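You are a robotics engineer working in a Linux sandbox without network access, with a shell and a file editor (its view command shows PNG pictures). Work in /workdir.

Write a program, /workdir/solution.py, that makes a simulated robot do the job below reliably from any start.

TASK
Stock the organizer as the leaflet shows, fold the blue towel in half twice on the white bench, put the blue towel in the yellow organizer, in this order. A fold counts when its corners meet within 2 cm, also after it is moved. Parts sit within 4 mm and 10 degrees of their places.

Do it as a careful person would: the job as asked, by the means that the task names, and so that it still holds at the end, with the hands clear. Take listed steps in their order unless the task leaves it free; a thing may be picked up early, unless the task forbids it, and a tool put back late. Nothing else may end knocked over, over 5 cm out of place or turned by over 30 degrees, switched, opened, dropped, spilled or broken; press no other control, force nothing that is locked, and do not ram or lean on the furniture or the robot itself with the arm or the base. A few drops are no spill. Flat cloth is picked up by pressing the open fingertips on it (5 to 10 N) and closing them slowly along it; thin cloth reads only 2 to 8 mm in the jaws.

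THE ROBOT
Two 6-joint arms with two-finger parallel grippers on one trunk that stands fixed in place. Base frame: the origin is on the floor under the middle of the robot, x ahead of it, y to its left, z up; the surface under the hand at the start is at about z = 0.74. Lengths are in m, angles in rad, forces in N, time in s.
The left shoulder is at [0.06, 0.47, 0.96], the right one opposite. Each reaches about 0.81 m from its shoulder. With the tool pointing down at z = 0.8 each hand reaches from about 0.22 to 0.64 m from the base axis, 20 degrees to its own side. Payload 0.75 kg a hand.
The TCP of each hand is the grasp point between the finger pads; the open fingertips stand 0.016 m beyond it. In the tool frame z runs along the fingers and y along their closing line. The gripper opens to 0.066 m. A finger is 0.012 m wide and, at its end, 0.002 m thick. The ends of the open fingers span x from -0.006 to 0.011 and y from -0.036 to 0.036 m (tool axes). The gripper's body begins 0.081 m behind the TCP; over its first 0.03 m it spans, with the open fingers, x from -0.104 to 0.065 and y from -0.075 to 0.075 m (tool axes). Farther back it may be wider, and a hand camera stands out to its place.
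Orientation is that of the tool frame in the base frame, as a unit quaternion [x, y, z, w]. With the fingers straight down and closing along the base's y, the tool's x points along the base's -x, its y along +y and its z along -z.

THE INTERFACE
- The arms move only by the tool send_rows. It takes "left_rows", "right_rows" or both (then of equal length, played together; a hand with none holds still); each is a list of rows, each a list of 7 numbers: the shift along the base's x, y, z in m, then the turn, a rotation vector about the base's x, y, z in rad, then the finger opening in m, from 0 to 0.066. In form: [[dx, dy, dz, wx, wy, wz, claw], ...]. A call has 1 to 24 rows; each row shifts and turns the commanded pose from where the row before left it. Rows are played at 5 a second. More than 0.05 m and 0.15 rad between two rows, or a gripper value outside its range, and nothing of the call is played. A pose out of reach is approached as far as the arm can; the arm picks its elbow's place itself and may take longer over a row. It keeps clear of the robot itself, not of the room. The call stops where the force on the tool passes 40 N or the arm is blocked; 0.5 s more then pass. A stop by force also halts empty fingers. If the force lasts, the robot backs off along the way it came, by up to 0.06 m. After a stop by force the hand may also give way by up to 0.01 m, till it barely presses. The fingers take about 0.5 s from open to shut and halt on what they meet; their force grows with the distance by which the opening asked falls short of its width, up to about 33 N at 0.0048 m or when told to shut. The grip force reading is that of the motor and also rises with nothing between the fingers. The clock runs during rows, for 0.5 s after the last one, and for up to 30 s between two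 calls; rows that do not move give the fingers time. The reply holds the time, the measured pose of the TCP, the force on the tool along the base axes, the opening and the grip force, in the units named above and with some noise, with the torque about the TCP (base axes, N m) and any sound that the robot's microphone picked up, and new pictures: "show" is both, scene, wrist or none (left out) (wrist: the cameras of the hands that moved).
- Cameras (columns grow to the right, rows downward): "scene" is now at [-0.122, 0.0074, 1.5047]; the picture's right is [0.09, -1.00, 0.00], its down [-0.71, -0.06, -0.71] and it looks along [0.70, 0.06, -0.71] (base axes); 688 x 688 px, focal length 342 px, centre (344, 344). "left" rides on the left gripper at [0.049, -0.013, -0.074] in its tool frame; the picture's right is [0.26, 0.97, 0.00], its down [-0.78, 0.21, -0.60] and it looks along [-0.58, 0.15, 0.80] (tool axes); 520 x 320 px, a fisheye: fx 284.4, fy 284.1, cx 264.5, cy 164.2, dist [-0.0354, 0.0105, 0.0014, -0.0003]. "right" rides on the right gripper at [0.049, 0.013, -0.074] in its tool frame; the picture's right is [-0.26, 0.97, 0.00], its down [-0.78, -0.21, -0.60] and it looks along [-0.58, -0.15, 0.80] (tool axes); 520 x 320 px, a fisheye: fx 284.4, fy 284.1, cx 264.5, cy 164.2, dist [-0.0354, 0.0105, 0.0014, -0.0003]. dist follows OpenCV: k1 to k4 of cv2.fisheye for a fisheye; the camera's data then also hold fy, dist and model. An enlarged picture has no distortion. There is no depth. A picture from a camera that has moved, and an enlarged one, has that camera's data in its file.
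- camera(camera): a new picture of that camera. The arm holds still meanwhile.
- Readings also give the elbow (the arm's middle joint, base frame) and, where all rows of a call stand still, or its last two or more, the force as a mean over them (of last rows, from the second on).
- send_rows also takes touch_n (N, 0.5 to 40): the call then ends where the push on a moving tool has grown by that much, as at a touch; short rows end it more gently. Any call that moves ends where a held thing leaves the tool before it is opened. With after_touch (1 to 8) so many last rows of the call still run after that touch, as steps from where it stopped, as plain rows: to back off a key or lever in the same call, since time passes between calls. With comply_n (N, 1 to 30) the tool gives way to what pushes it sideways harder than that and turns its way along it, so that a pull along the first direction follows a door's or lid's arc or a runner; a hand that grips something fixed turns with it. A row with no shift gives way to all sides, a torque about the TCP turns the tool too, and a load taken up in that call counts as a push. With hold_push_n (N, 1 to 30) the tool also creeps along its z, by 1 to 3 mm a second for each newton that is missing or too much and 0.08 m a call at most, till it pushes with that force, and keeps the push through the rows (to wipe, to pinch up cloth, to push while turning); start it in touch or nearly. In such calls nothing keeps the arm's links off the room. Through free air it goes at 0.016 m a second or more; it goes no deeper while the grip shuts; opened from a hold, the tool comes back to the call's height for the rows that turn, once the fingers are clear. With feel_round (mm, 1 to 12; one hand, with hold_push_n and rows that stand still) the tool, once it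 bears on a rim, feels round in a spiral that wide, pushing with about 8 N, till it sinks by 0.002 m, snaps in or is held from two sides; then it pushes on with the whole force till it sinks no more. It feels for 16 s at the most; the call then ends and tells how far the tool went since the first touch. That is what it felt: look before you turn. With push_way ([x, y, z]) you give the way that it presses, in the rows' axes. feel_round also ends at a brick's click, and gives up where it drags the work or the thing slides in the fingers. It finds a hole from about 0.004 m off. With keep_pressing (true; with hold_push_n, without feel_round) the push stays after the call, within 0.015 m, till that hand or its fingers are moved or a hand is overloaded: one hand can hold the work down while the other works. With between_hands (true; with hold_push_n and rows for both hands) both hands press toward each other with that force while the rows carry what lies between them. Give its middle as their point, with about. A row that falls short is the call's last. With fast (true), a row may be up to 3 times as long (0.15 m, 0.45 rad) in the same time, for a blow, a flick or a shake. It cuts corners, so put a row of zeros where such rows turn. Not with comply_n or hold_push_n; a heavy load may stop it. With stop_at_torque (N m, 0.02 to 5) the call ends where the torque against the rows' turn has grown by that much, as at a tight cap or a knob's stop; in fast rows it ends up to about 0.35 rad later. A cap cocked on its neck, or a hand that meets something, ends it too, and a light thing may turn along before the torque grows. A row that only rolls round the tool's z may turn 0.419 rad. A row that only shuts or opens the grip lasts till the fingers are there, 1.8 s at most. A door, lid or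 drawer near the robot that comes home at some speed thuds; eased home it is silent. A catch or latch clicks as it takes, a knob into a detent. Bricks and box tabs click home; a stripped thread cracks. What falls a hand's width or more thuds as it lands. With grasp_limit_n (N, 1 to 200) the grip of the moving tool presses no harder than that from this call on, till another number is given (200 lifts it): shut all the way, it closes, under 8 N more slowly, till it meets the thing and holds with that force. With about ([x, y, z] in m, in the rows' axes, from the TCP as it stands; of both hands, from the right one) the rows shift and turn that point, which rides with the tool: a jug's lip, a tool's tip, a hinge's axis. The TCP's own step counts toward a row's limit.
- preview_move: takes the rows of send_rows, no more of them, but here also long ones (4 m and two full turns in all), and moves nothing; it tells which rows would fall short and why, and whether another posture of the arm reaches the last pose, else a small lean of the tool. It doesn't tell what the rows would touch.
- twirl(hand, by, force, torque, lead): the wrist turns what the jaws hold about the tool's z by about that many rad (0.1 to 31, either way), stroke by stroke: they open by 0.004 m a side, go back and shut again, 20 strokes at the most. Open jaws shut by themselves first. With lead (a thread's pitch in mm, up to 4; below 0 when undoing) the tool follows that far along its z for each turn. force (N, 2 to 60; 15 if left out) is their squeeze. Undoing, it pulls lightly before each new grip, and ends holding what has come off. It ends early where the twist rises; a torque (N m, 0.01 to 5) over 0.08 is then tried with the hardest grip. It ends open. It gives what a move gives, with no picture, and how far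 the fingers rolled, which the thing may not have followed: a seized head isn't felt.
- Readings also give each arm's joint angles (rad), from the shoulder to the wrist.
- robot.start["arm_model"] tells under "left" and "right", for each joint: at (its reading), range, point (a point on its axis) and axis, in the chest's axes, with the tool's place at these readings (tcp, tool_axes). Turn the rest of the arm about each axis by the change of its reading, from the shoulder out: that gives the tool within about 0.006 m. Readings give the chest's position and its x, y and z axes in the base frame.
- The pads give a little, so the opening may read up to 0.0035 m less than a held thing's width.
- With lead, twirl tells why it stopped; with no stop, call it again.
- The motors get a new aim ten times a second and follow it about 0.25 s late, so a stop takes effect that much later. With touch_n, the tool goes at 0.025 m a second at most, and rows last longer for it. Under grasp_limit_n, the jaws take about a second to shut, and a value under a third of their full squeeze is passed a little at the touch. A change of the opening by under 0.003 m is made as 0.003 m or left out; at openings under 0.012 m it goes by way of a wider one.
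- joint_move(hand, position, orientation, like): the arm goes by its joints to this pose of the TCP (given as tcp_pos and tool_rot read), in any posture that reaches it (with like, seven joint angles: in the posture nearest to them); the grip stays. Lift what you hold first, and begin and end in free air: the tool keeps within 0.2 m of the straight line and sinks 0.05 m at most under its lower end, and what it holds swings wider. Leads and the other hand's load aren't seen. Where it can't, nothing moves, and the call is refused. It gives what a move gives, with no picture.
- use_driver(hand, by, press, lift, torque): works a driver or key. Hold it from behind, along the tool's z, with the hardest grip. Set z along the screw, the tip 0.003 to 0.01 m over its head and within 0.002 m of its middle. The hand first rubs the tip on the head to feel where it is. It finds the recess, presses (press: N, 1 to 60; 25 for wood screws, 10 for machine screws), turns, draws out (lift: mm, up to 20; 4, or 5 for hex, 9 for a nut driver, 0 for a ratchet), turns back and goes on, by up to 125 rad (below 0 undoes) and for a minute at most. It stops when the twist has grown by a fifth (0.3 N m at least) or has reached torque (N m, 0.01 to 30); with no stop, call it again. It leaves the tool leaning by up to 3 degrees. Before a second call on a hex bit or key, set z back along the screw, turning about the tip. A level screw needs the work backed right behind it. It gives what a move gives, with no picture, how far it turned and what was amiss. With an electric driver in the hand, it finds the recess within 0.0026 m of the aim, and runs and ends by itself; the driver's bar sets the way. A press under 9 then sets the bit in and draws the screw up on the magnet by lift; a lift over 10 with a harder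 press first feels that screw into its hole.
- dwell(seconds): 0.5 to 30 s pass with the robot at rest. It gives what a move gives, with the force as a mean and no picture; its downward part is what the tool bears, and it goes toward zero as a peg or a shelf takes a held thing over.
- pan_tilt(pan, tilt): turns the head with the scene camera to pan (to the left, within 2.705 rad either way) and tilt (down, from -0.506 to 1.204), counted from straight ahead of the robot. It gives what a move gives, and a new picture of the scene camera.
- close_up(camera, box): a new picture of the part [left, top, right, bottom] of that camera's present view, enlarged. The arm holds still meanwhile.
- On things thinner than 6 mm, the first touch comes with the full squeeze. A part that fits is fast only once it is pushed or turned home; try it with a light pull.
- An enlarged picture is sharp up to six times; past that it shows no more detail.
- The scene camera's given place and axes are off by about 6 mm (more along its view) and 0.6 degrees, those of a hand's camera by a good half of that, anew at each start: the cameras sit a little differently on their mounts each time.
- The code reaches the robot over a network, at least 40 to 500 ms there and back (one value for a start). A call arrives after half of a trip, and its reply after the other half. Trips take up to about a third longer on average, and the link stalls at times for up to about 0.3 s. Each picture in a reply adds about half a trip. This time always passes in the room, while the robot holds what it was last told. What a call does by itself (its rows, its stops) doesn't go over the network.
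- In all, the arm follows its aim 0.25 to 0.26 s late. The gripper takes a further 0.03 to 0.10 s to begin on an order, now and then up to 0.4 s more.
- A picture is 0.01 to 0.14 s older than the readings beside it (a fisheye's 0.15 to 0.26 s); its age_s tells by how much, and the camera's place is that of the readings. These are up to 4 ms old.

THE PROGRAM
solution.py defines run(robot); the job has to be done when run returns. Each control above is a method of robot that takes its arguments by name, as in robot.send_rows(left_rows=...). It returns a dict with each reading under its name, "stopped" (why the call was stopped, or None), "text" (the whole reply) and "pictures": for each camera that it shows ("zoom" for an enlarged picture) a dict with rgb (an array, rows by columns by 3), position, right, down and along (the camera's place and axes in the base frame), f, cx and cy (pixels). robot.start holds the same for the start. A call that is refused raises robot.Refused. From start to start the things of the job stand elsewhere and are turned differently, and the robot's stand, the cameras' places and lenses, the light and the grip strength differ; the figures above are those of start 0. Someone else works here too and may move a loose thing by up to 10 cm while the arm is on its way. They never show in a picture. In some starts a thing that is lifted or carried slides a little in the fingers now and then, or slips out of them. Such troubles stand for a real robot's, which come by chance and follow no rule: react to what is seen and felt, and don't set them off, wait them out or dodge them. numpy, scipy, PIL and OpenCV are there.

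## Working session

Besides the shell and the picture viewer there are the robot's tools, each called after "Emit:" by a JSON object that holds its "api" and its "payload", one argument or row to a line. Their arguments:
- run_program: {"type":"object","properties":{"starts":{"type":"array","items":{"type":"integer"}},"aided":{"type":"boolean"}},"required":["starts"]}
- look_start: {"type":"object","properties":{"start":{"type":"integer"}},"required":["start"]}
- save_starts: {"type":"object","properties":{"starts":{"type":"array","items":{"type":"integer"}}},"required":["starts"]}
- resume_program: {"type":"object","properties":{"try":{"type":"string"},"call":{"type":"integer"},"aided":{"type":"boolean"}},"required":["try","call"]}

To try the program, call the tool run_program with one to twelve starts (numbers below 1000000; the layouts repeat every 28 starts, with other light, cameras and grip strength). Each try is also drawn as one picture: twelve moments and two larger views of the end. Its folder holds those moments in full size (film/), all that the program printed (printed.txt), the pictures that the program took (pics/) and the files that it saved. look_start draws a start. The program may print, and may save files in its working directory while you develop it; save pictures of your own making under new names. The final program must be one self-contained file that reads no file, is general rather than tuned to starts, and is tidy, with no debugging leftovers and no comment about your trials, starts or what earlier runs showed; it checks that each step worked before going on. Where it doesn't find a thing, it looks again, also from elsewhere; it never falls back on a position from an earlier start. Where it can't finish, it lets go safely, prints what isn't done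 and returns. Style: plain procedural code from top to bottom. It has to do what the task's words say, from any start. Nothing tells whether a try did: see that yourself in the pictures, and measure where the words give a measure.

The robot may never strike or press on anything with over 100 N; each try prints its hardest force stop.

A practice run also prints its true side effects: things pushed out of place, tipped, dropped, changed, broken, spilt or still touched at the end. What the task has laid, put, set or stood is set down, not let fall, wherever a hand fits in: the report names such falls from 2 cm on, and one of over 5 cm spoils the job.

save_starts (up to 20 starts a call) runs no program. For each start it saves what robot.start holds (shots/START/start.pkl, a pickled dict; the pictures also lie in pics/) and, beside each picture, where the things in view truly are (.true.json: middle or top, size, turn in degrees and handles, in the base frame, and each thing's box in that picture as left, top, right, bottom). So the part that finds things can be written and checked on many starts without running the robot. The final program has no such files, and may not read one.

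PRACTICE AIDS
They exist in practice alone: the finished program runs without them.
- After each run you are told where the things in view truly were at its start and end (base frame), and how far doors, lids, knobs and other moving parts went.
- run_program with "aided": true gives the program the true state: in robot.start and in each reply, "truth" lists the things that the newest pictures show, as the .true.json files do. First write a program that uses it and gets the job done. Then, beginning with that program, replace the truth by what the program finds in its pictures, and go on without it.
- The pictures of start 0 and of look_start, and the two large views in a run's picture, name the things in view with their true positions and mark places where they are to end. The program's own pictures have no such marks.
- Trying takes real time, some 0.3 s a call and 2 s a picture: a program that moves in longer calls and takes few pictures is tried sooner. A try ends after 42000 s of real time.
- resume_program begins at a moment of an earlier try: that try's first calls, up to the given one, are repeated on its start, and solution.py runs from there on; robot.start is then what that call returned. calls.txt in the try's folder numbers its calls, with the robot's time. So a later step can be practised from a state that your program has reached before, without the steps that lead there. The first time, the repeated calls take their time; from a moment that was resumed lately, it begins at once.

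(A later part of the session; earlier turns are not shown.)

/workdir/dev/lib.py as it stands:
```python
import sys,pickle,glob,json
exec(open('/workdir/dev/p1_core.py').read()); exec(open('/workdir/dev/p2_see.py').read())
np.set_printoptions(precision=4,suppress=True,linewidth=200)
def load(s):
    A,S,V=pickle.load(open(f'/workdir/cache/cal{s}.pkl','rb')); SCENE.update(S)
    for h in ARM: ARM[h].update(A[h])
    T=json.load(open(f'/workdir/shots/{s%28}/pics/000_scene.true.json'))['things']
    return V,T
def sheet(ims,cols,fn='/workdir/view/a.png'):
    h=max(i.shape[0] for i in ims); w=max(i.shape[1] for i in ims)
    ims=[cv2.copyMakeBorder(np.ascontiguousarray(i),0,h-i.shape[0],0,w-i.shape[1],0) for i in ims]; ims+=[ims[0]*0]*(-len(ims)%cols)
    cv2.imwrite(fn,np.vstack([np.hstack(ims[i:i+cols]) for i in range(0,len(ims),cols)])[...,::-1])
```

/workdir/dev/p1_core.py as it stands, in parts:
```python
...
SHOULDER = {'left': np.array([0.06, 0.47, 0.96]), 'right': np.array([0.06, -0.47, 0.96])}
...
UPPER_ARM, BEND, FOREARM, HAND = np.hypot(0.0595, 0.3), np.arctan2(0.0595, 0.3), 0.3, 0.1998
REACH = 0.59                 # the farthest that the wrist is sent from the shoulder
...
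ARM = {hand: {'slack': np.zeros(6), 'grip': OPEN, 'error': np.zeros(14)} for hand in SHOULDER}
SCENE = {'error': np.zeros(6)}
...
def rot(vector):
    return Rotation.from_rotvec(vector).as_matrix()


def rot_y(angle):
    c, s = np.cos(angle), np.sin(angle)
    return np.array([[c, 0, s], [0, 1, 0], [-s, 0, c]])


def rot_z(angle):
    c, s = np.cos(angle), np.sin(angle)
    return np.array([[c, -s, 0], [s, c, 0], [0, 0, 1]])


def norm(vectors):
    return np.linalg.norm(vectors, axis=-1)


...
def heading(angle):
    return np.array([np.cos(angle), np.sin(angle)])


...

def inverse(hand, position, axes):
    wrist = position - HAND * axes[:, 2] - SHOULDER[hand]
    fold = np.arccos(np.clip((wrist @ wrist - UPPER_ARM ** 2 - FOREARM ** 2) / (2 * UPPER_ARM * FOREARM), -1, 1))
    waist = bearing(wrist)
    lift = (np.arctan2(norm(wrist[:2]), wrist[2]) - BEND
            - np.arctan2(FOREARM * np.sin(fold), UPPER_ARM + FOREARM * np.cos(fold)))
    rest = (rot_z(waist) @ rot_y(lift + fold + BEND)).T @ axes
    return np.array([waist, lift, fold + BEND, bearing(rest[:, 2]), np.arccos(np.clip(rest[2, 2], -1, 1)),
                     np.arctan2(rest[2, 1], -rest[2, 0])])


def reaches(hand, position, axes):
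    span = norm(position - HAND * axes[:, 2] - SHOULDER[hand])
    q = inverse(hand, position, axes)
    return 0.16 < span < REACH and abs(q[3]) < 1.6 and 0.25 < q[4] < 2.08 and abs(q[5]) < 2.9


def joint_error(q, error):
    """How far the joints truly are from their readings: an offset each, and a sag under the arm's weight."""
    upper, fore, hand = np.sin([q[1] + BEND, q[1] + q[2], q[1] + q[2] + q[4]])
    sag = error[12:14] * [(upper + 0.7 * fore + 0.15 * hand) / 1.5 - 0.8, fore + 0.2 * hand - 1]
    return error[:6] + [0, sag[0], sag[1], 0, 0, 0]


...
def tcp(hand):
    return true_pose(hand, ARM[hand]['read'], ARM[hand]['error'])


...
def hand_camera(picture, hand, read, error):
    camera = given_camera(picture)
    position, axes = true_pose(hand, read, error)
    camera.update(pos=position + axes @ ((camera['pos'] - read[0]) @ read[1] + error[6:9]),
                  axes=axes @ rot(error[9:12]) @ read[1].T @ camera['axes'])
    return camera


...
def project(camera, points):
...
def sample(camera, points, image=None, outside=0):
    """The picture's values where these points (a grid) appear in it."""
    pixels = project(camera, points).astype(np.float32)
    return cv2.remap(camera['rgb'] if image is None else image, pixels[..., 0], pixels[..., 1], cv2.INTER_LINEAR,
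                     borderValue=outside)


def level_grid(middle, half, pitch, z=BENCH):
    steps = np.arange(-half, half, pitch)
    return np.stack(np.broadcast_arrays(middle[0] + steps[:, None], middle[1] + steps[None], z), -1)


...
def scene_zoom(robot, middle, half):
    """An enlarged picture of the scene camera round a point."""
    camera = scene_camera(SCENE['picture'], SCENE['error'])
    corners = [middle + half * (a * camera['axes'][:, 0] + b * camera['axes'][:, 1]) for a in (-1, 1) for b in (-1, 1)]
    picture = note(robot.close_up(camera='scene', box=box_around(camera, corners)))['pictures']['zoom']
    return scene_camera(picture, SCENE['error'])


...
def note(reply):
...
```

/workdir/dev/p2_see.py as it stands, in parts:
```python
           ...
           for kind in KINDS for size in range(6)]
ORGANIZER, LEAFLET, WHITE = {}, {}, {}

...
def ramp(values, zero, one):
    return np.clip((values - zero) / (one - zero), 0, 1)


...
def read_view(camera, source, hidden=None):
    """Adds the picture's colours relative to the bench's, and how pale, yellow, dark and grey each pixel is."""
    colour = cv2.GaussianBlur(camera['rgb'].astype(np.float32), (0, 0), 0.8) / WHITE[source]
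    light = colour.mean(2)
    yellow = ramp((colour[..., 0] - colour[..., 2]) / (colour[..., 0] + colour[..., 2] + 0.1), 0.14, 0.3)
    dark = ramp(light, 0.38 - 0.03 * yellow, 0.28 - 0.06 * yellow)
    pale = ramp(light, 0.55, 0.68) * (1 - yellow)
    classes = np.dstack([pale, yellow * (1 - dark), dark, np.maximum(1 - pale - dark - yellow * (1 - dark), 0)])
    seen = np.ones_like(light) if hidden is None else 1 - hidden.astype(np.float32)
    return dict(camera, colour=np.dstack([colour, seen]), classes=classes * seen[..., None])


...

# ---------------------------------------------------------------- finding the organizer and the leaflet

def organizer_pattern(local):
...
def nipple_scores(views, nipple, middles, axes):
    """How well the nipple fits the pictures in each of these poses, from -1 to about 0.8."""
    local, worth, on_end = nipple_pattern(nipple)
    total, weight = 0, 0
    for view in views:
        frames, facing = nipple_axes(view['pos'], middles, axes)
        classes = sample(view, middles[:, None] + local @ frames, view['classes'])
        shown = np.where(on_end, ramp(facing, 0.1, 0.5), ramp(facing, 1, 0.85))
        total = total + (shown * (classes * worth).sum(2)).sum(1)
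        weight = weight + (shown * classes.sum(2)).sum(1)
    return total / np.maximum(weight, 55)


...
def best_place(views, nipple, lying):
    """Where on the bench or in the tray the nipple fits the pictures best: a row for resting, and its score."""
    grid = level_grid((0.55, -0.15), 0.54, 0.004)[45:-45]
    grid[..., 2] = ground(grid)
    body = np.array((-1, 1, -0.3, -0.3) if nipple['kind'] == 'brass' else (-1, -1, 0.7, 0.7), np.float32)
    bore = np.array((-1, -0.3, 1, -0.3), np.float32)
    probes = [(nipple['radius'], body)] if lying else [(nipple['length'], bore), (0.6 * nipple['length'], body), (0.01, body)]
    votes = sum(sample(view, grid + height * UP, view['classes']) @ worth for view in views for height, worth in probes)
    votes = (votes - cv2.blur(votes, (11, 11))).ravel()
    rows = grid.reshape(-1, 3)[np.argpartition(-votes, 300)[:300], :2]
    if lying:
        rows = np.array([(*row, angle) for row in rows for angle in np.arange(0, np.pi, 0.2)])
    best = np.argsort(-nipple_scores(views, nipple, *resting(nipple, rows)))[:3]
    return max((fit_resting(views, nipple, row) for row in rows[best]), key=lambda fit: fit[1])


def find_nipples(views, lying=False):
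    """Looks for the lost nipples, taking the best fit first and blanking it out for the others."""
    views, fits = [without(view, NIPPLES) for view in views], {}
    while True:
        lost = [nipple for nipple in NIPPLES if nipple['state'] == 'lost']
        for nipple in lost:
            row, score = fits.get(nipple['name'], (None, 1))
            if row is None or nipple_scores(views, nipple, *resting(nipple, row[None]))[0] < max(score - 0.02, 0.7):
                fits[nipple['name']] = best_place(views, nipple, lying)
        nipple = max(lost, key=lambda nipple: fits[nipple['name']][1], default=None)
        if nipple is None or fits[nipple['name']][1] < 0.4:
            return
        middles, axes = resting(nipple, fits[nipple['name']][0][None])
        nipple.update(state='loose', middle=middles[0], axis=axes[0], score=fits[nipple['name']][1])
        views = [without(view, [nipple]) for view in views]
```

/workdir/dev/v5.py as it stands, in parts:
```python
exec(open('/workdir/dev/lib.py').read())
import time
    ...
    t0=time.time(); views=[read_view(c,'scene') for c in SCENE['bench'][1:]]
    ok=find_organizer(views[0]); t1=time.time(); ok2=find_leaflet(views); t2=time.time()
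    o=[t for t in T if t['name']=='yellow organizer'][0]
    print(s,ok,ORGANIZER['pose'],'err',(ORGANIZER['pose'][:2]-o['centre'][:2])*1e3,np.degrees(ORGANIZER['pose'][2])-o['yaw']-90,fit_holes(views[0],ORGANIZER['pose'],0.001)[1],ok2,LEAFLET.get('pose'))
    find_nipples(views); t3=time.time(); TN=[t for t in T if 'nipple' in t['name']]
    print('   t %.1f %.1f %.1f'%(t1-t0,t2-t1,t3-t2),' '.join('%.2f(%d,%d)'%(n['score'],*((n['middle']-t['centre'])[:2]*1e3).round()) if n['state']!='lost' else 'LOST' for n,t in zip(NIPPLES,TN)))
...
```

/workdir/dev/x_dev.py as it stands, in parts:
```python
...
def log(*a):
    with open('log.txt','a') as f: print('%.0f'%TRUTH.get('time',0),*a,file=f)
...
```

View /workdir/view/a.png

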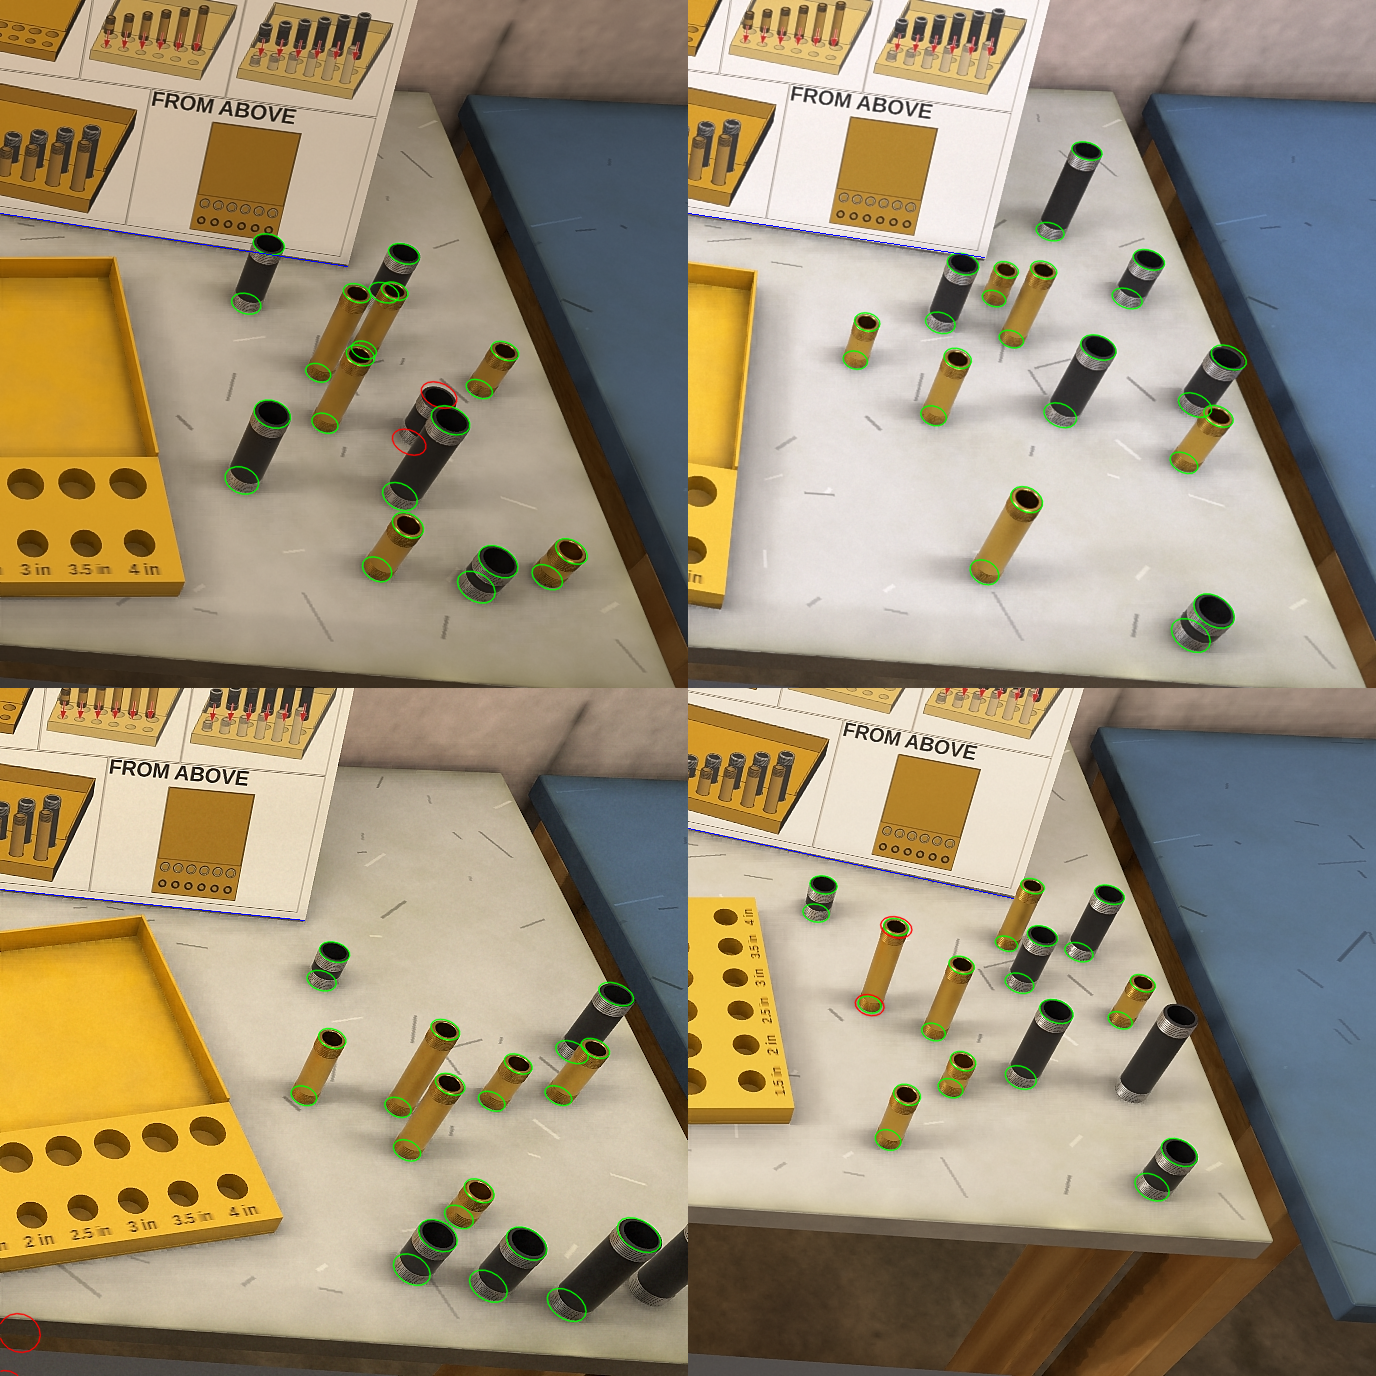

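```bash
cd /workdir; python3 - <<'E'
s=open('dev/p2_see.py').read()
s=s.replace("ORGANIZER, LEAFLET, WHITE = {}, {}, {}","ORGANIZER, LEAFLET, TOP, WHITE = {}, {}, {}, {}")
s=s.replace('''# ---------------------------------------------------------------- finding the organizer and the leaflet
''','''# ---------------------------------------------------------------- finding the bench, the organizer and the leaflet

def find_bench(views):
    """Finds the near, left and right edges of the bench's top, each as a point and the way inward from it."""
    grid = level_grid((0.55, 0.1), 0.9, 0.004)[115:-170]
    pale = np.max([sample(view, grid, view['classes'])[..., 0] for view in views], axis=0) > 0.5
    _, labels, stats, _ = cv2.connectedComponentsWithStats(cv2.morphologyEx(pale.astype(np.uint8), cv2.MORPH_OPEN, np.ones((5, 5))))
    points = grid[np.isin(labels, 1 + np.flatnonzero(stats[1:, 4] > 2000)), :2]
    yaw = min(np.radians(np.arange(-10, 10.1, 0.25)),
              key=lambda yaw: np.mean(points @ heading(yaw)) - np.percentile(points @ heading(yaw), 0.3))
    TOP['inward'] = np.array([heading(yaw), heading(yaw + np.pi / 2), heading(yaw - np.pi / 2)])
    TOP['edges'] = np.percentile(points @ TOP['inward'].T, 0.1, axis=0)


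def bench_margin(points):
    return (points[..., :2] @ TOP['inward'].T - TOP['edges']).min(-1)

''')
s=s.replace('''        total = total + (shown * (classes * worth).sum(2)).sum(1)
        weight = weight + (shown * classes.sum(2)).sum(1)
    return total / np.maximum(weight, 55)''','''        total = total + (shown * (classes * worth).sum(2)) @ parts
        weight = weight + (shown * classes.sum(2)) @ parts
    return total / np.maximum(weight, [25, 12]) @ [0.7, 0.3]''')
s=s.replace("    total, weight = 0, 0\n","    parts, total, weight = np.column_stack([worth[:, 0] <= 0, worth[:, 0] > 0]).astype(float), 0, 0\n")
s=s.replace('''    votes = (votes - cv2.blur(votes, (11, 11))).ravel()
    rows = grid.reshape(-1, 3)[np.argpartition(-votes, 300)[:300], :2]
''','''    votes = cv2.GaussianBlur(votes, (0, 0), 1) - cv2.blur(votes, (11, 11))
    peaks = (votes == cv2.dilate(votes, np.ones((3, 3)))) & (bench_margin(grid) > 0)
    rows = grid[peaks][np.argsort(-votes[peaks])[:40], :2]
    rows = (rows[:, None] + level_grid((0, 0), 0.004, 0.004)[..., :2].reshape(-1, 2) + 0.002).reshape(-1, 2)
''')
open('dev/p2_see.py','w').write(s)
t=open('dev/v5.py').read()
t=t.replace("    ok=find_organizer","    find_bench([read_view(c,'scene') for c in SCENE['bench']]); b=[t for t in T if t['name']=='white bench'][0]; print(TOP['inward'][0],TOP['edges'],b['top'][0]-.34,b['top'][1]-.64,b['top'][1]+.64,b['yaw'])\n    ok=find_organizer")
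t=t.replace("find_nipples(views)","H=cv2.dilate(ARM['right']['fingers'].astype(np.uint8),np.ones((5,5))); find_nipples(views+[read_view(c,'right',H) for c in V['right']][:int(sys.argv[1])])")
open('dev/v5.py','w').write(t)
E
python3 dev/v5.py 0; python3 dev/v5.py 9 | grep '  t'
```

```text
[ 1.     -0.0087] [ 0.2549 -0.667  -0.8615] 0.25499999999999995 -0.42500000000000004 0.855 -90.0
0 True [0.468  0.0222 0.1413] err [ 5.9841 -3.7762] -0.9024085273310476 0.48209190368652344 True [ 0.7442 -0.0522 -0.0087]
   t 1.4 2.8 1.3 0.85(7,-1) 0.86(6,-4) 0.86(7,-3) 0.85(6,-4) 0.81(7,-4) 0.86(5,-2) 0.87(5,-3) 0.87(5,0) 0.79(7,-2) 0.82(5,-1) 0.81(5,-1) 0.74(5,-2)
[ 0.9999 -0.0131] [ 0.2405 -0.5277 -0.7629] 0.25499999999999995 -0.525 0.755 -90.0
1 True [ 0.4377 -0.0533  0.08  ] err [-8.3343 -3.3081] -0.418070542948783 0.4721913867526584 True [ 0.678  -0.1849 -0.1484]
   t 1.5 2.6 2.4 0.84(-11,0) 0.86(-11,-1) 0.82(219,-13) 0.84(-12,-2) 0.81(-9,-2) 0.50(173,77) 0.88(-11,1) 0.82(-11,0) 0.85(-12,-2) 0.80(-10,-2) 0.83(-9,-1) 0.80(-10,0)
[1. 0.] [ 0.242 -0.628 -0.66 ] 0.25499999999999995 -0.625 0.655 -90.0
2 True [ 0.4874 -0.0482 -0.0262] err [-8.6282 -0.1559] 0.4959857877815921 0.4317811330159505 True [ 0.6974 -0.1156 -0.0175]
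   t 1.6 2.2 1.8 0.85(-6,2) 0.79(-46,-34) 0.84(-6,2) 0.84(-7,2) 0.77(-24,78) 0.82(47,-37) 0.84(-6,2) 0.69(-6,1) 0.83(-6,2) 0.84(-6,3) 0.82(-6,2) 0.87(-7,3)
[ 1.     -0.0044] [ 0.2536 -0.5334 -0.7622] 0.25499999999999995 -0.525 0.755 -90.0
3 True [ 0.4585  0.0232 -0.1205] err [ 4.4793 -2.7838] 0.0975914726689524 0.3998447259267171 True [ 0.7009 -0.1398 -0.1484]
   t 1.5 2.6 1.7 0.85(5,-4) 0.85(7,-4) 0.85(4,-3) 0.85(7,-3) 0.85(6,-3) 0.85(6,-2) 0.84(5,-1) 0.83(4,-3) 0.77(6,-4) 0.77(5,-3) 0.83(5,-2) 0.83(4,-3)
[ 1.     -0.0044] [ 0.243  -0.6293 -0.6627] 0.25499999999999995 -0.625 0.655 -90.0
4 True [ 0.4553 -0.1178  0.2289] err [-5.7365 -1.7842] 0.11726770050510993 0.4443940662202381 True [ 0.6976 -0.1605 -0.0785]
   t 1.6 2.3 2.8 0.85(-4,1) 0.86(-5,0) 0.83(-5,-1) 0.87(-4,-1) 0.83(-5,-1) 0.83(-4,0) 0.87(-5,-1) 0.83(-5,1) 0.81(-5,1) 0.48(-252,48) 0.71(215,-16) 0.75(-5,1)
[1. 0.] [ 0.342 -0.528 -0.768] 0.3549999999999999 -0.525 0.755 -90.0
6 True [0.5469 0.0133 1.6524] err [1.8942 2.3355] 0.6759015507576578 0.35428359773423934 True [ 0.7841 -0.2032 -0.2443]
   t 1.7 2.6 1.4 0.88(3,4) 0.87(4,5) 0.86(3,4) 0.86(3,5) 0.86(3,5) 0.87(3,5) 0.78(2,6) 0.83(4,4) 0.81(3,5) 0.83(4,5) 0.84(3,4) 0.78(4,5)
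[1. 0.] [ 0.29  -0.484 -0.812] 0.305 -0.475 0.805 -90.0
7 True [0.5072 0.0125 0.5356] err [-6.7625 -0.4644] -0.31245064584301474 0.44359273380703396 True [ 0.7572 -0.127   0.0262]
   t 1.6 2.2 1.5 0.81(-3,0) 0.86(-2,-1) 0.86(-3,0) 0.78(-3,0) 0.87(-2,0) 0.87(-3,0) 0.85(-4,0) 0.86(-3,1) 0.82(-4,1) 0.84(-3,1) 0.74(-3,1) 0.89(-3,0)
[ 1.     -0.0044] [ 0.2481 -0.6971 -0.859 ] 0.25499999999999995 -0.42500000000000004 0.855 -90.0
8 True [0.4641 0.0693 0.003 ] err [1.1246 0.2687] 0.17188733853924987 0.4737826453314887 True [ 0.6854  0.0193 -0.0349]
   t 1.2 2.0 2.7 0.83(4,2) 0.84(4,1) 0.86(4,1) 0.86(4,1) 0.89(2,2) 0.85(5,0) 0.83(4,3) 0.78(3,1) 0.72(5,2) 0.79(4,2) 0.75(4,2) 0.75(3,2)
   t 1.1 1.6 17.3 0.79(7,-1) 0.76(6,-4) 0.62(6,-3) 0.73(6,-3) 0.69(6,-4) 0.77(5,-2) 0.64(5,-3) 0.75(4,0) 0.67(7,-2) 0.74(5,0) 0.73(5,-1) 0.68(6,-2)
   t 1.5 1.9 19.7 0.74(-11,0) 0.73(-10,-1) 0.76(-10,1) 0.73(-10,-2) 0.70(-8,-2) 0.72(-9,-2) 0.73(-10,0) 0.65(-10,-1) 0.66(-11,-3) 0.64(-8,-3) 0.69(-8,-1) 0.67(-10,0)
   t 1.3 1.9 23.7 0.60(-6,2) 0.66(-6,2) 0.64(-6,2) 0.65(-6,2) 0.67(-5,2) 0.66(-5,2) 0.65(-5,1) 0.67(-6,0) 0.68(-6,1) 0.66(-5,3) 0.68(-6,2) 0.64(-6,3)
   t 1.9 2.7 24.5 0.68(5,-4) 0.82(7,-4) 0.74(5,-3) 0.72(6,-3) 0.73(6,-3) 0.74(6,-2) 0.78(5,-2) 0.67(4,-4) 0.68(5,-3) 0.70(6,-4) 0.65(5,-2) 0.70(5,-4)
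   t 1.6 2.0 17.2 0.79(-3,0) 0.70(-4,-1) 0.74(-5,-1) 0.74(-4,-1) 0.73(-4,-1) 0.73(-4,0) 0.68(-5,-1) 0.82(-4,0) 0.75(-4,0) 0.69(-5,-2) 0.70(-5,1) 0.76(-5,0)
   t 1.4 1.7 27.8 0.67(3,4) 0.65(4,5) 0.74(3,4) 0.56(3,5) 0.76(3,5) 0.74(3,4) 0.65(2,6) 0.67(3,4) 0.65(3,5) 0.63(5,4) 0.65(3,4) 0.65(5,3)
   t 1.3 2.0 8.7 0.80(-2,-1) 0.78(-2,-1) 0.76(-2,0) 0.58(-3,-1) 0.77(-2,-1) 0.76(-3,0) 0.75(-4,-1) 0.71(-3,0) 0.75(-3,0) 0.72(-3,0) 0.66(-3,0) 0.78(-3,-1)
   t 1.4 2.0 17.2 0.81(4,2) 0.82(4,1) 0.80(4,2) 0.78(4,1) 0.71(4,1) 0.72(5,1) 0.57(4,2) 0.69(3,1) 0.73(4,1) 0.71(4,2) 0.69(4,2) 0.62(3,1)
```

```bash
cd /workdir; python3 - <<'E'
s=open('dev/p2_see.py').read()
s=s.replace("""    yellow = ramp((colour[..., 0] - colour[..., 2]) / (colour[..., 0] + colour[..., 2] + 0.1), 0.14, 0.3)
""","""    warmth = (colour[..., 0] - colour[..., 2]) / (colour[..., 0] + colour[..., 2] + 0.1)
    yellow = ramp(warmth, 0.14, 0.3)
""").replace("pale = ramp(light, 0.55, 0.68) * (1 - yellow)","pale = ramp(light, 0.55, 0.68) * (1 - yellow) * ramp(warmth, -0.15, -0.08)")
s=s.replace("< max(score - 0.02, 0.7):","< max(score - 0.05, 0.55):")
open('dev/p2_see.py','w').write(s)
s=open('dev/p1_core.py').read()
a=s.index('def inverse'); b=s.index('def joint_error')
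s=s[:a]+'''def inverse(hand, position, axes):
    """The joint angles for a pose, or for many."""
    wrist = position - HAND * axes[..., 2] - SHOULDER[hand]
    fold = np.arccos(np.clip((norm(wrist) ** 2 - UPPER_ARM ** 2 - FOREARM ** 2) / (2 * UPPER_ARM * FOREARM), -1, 1))
    waist = np.arctan2(wrist[..., 1], wrist[..., 0])
    pitch = (np.arctan2(norm(wrist[..., :2]), wrist[..., 2]) + fold
             - np.arctan2(FOREARM * np.sin(fold), UPPER_ARM + FOREARM * np.cos(fold)))
    rest = np.swapaxes(rot_z(waist) @ rot_y(pitch), -1, -2) @ axes
    return np.stack([waist, pitch - fold - BEND, fold + BEND, np.arctan2(rest[..., 1, 2], rest[..., 0, 2]),
                     np.arccos(np.clip(rest[..., 2, 2], -1, 1)), np.arctan2(rest[..., 2, 1], -rest[..., 2, 0])], -1)


def reaches(hand, position, axes, reach=REACH):
    span = norm(position - HAND * axes[..., 2] - SHOULDER[hand])
    q = np.abs(inverse(hand, position, axes))
    return (0.16 < span) & (span < reach) & (q[..., 3] < 1.6) & (0.25 < q[..., 4]) & (q[..., 4] < 2.08) & (q[..., 5] < 2.9)


'''+s[b:]
a=s.index('def rot_y'); b=s.index('def norm')
s=s[:a]+'''def rot_y(angle):
    return rot(np.multiply.outer(angle, [0, 1, 0]).reshape(-1, 3)).reshape(np.shape(angle) + (3, 3))


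def rot_z(angle):
    return rot(np.multiply.outer(angle, [0, 0, 1]).reshape(-1, 3)).reshape(np.shape(angle) + (3, 3))


'''+s[b:]
open('dev/p1_core_new.py','w').write(s)
E
python3 - <<'E'
import timeit
for f in ('p1_core.py','p1_core_new.py'):
    g={}; exec(open('/workdir/dev/'+f).read(),g); np=g['np']
    p=np.array([.4,.3,.8]); A=g['tool'](0.3,0.2)
    print(g['inverse']('left',p,A),timeit.timeit(lambda:g['inverse']('left',p,A),number=1000),timeit.timeit(lambda:g['forward']('left',np.ones(6)),number=1000))
E
```

```text
[-0.54159476  0.34099761  2.08805292  0.26749544  0.59498705 -1.05476646] 0.0408748280024156 0.03778280599726713
[-0.54159476  0.34099761  2.08805292  0.26749544  0.59498705 -1.05476646] 0.06595426500280155 0.07592990099874442
```

```bash
cd /workdir; mv dev/p1_core_new.py dev/p1_core.py; cat > dev/v6.py <<'E'
exec(open('/workdir/dev/lib.py').read())
L=pickle.load(open('runs/008_start2/log.pkl','rb')); print([t for t,_,_ in L if t.startswith('fing') or t.startswith('side')])
V,T=load(2); ims=[]
FINGER=[(0.016,-0.0035,0.0078,0.0,0.003),(0.0,-0.009,0.012,0.001,0.009),(-0.034,-0.025,0.026,0.006,0.022),(-0.07,-0.026,0.026,0.008,0.028)]
for t,c,r in L:
    if not t.startswith('fingright'): continue
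    note(r); pic=r['pictures']['right']; cam=hand_camera(pic,'right',ARM['right']['read'],ARM['right']['error']); p,A=tcp('right'); w=ARM['right']['width']
    im=cv2.resize((255*(pic['rgb']/255.)**0.5).astype(np.uint8),None,fx=1.5,fy=1.5)
    for s in (-1,1):
        S=np.array([[(x,s*(w/2+y),z) for x,y in((x0,y0),(x1,y0),(x1,y1),(x0,y1))] for z,x0,x1,y0,y1 in FINGER])
        for k in range(4):
            e=np.vstack([np.linspace(S[i,k],S[i+1,k],6) for i in range(3)]); cv2.polylines(im,[((project(cam,p+e@A.T)+.5)*1.5*16-8).astype(np.int32)],False,[(255,0,0),(0,255,0),(0,0,255),(255,255,0)][k],1,cv2.LINE_AA,4)
    cv2.putText(im,'%.4f'%w,(5,20),0,.7,(255,0,0)); ims.append(im)
sheet(ims[:4],2)
E
python3 dev/v6.py
```

```text
['fingleft0.066', 'fingright0.066', 'fingleft0.03', 'fingright0.03', 'side', 'sidepic', 'side', 'sidepic']Traceback (most recent call last):
  File "/workdir/dev/v6.py", line 7, in <module>
    note(r); pic=r['pictures']['right']; cam=hand_camera(pic,'right',ARM['right']['read'],ARM['right']['error']); p,A=tcp('right'); w=ARM['right']['width']
                 ~~~~~~~~~~~~~^^^^^^^^^
KeyError: 'right'
```

View /workdir/view/a.png

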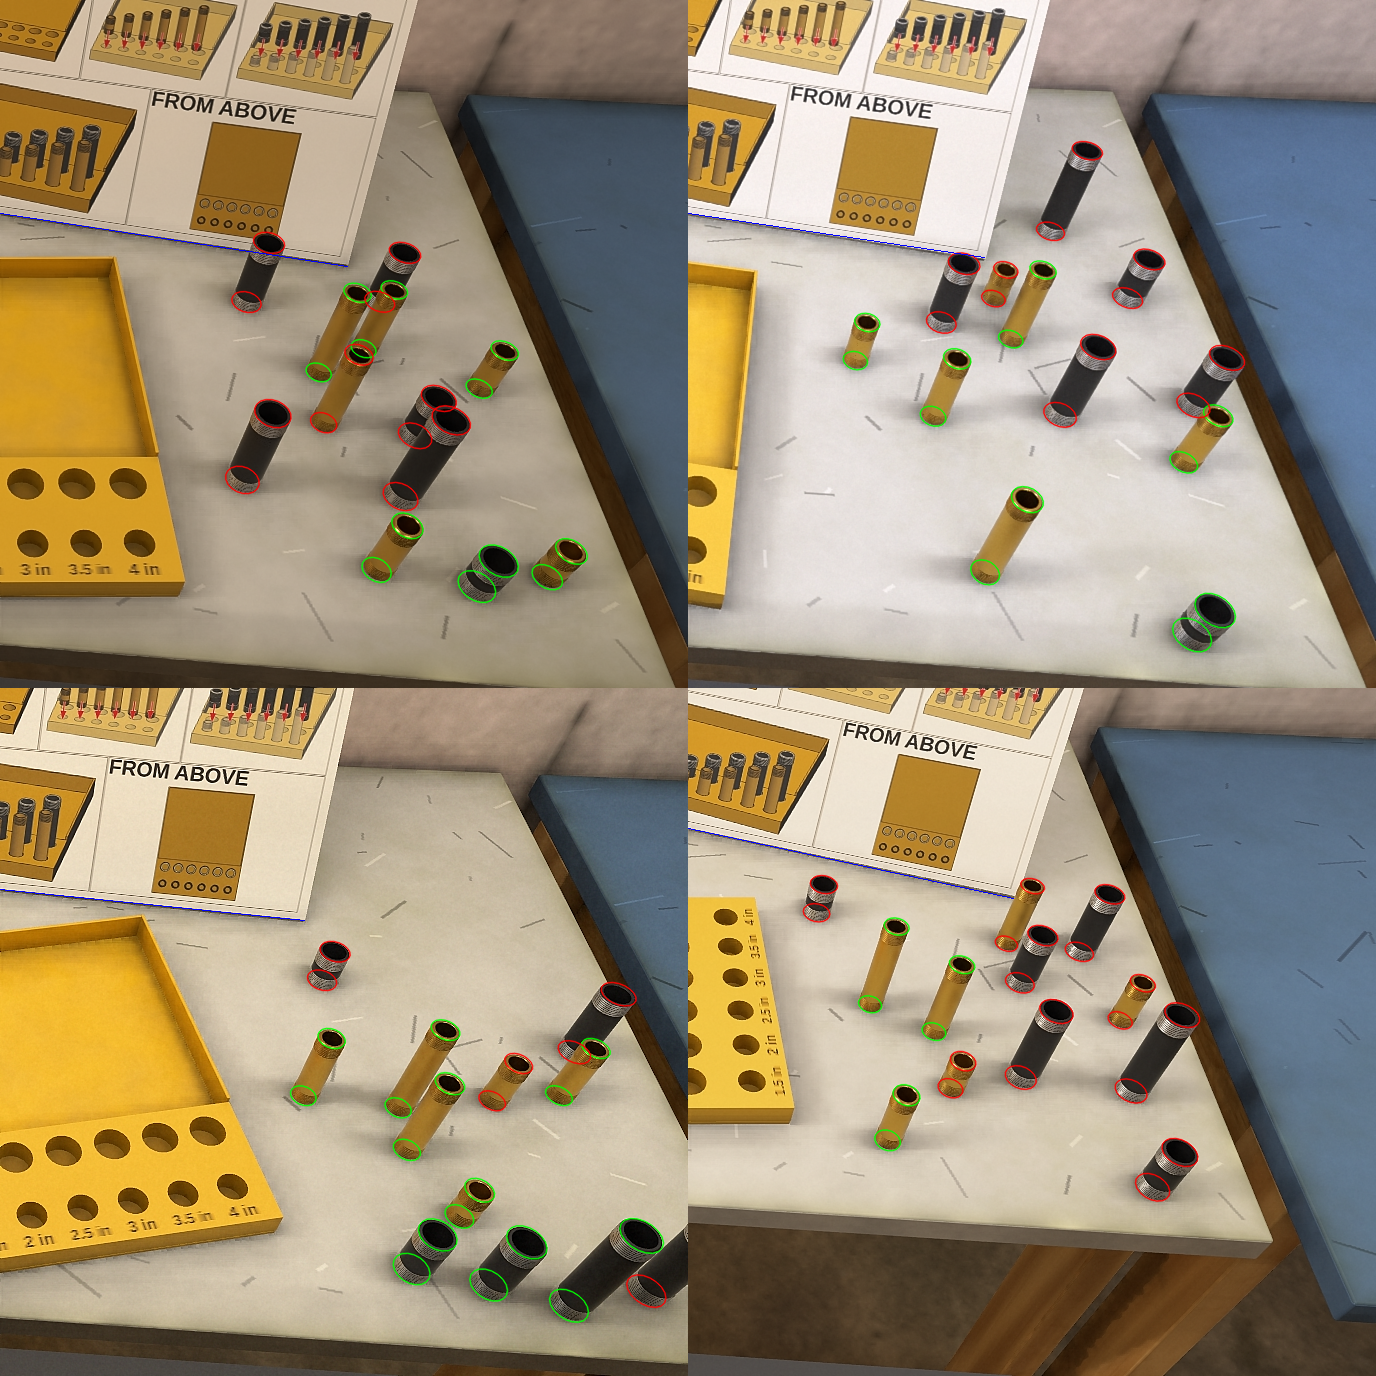

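```bash
cd /workdir; python3 - <<'E'
import pickle
L=pickle.load(open('runs/008_start2/log.pkl','rb'))
for t,c,r in L:
    if t.startswith('fing'): print(t,{k:(v['rgb'].shape,v['f'],'dist' in v) for k,v in r['pictures'].items()},'right_grip_width' in r)
E
sed -i "s/pic=r\['pictures'\]\['right'\]/pic=list(r['pictures'].values())[0]/; s/if not t.startswith('fingright'): continue/note(r)\n    if not t.startswith('fingright'): continue/" dev/v6.py; python3 dev/v6.py
```

```text
fingleft0.066 {'zoom': ((520, 520, 3), 490.3, False)} False
fingright0.066 {'zoom': ((520, 520, 3), 490.3, False)} False
fingleft0.03 {'zoom': ((520, 520, 3), 490.3, False)} False
fingright0.03 {'zoom': ((520, 520, 3), 490.3, False)} False
['fingleft0.066', 'fingright0.066', 'fingleft0.03', 'fingright0.03', 'side', 'sidepic', 'side', 'sidepic']
```

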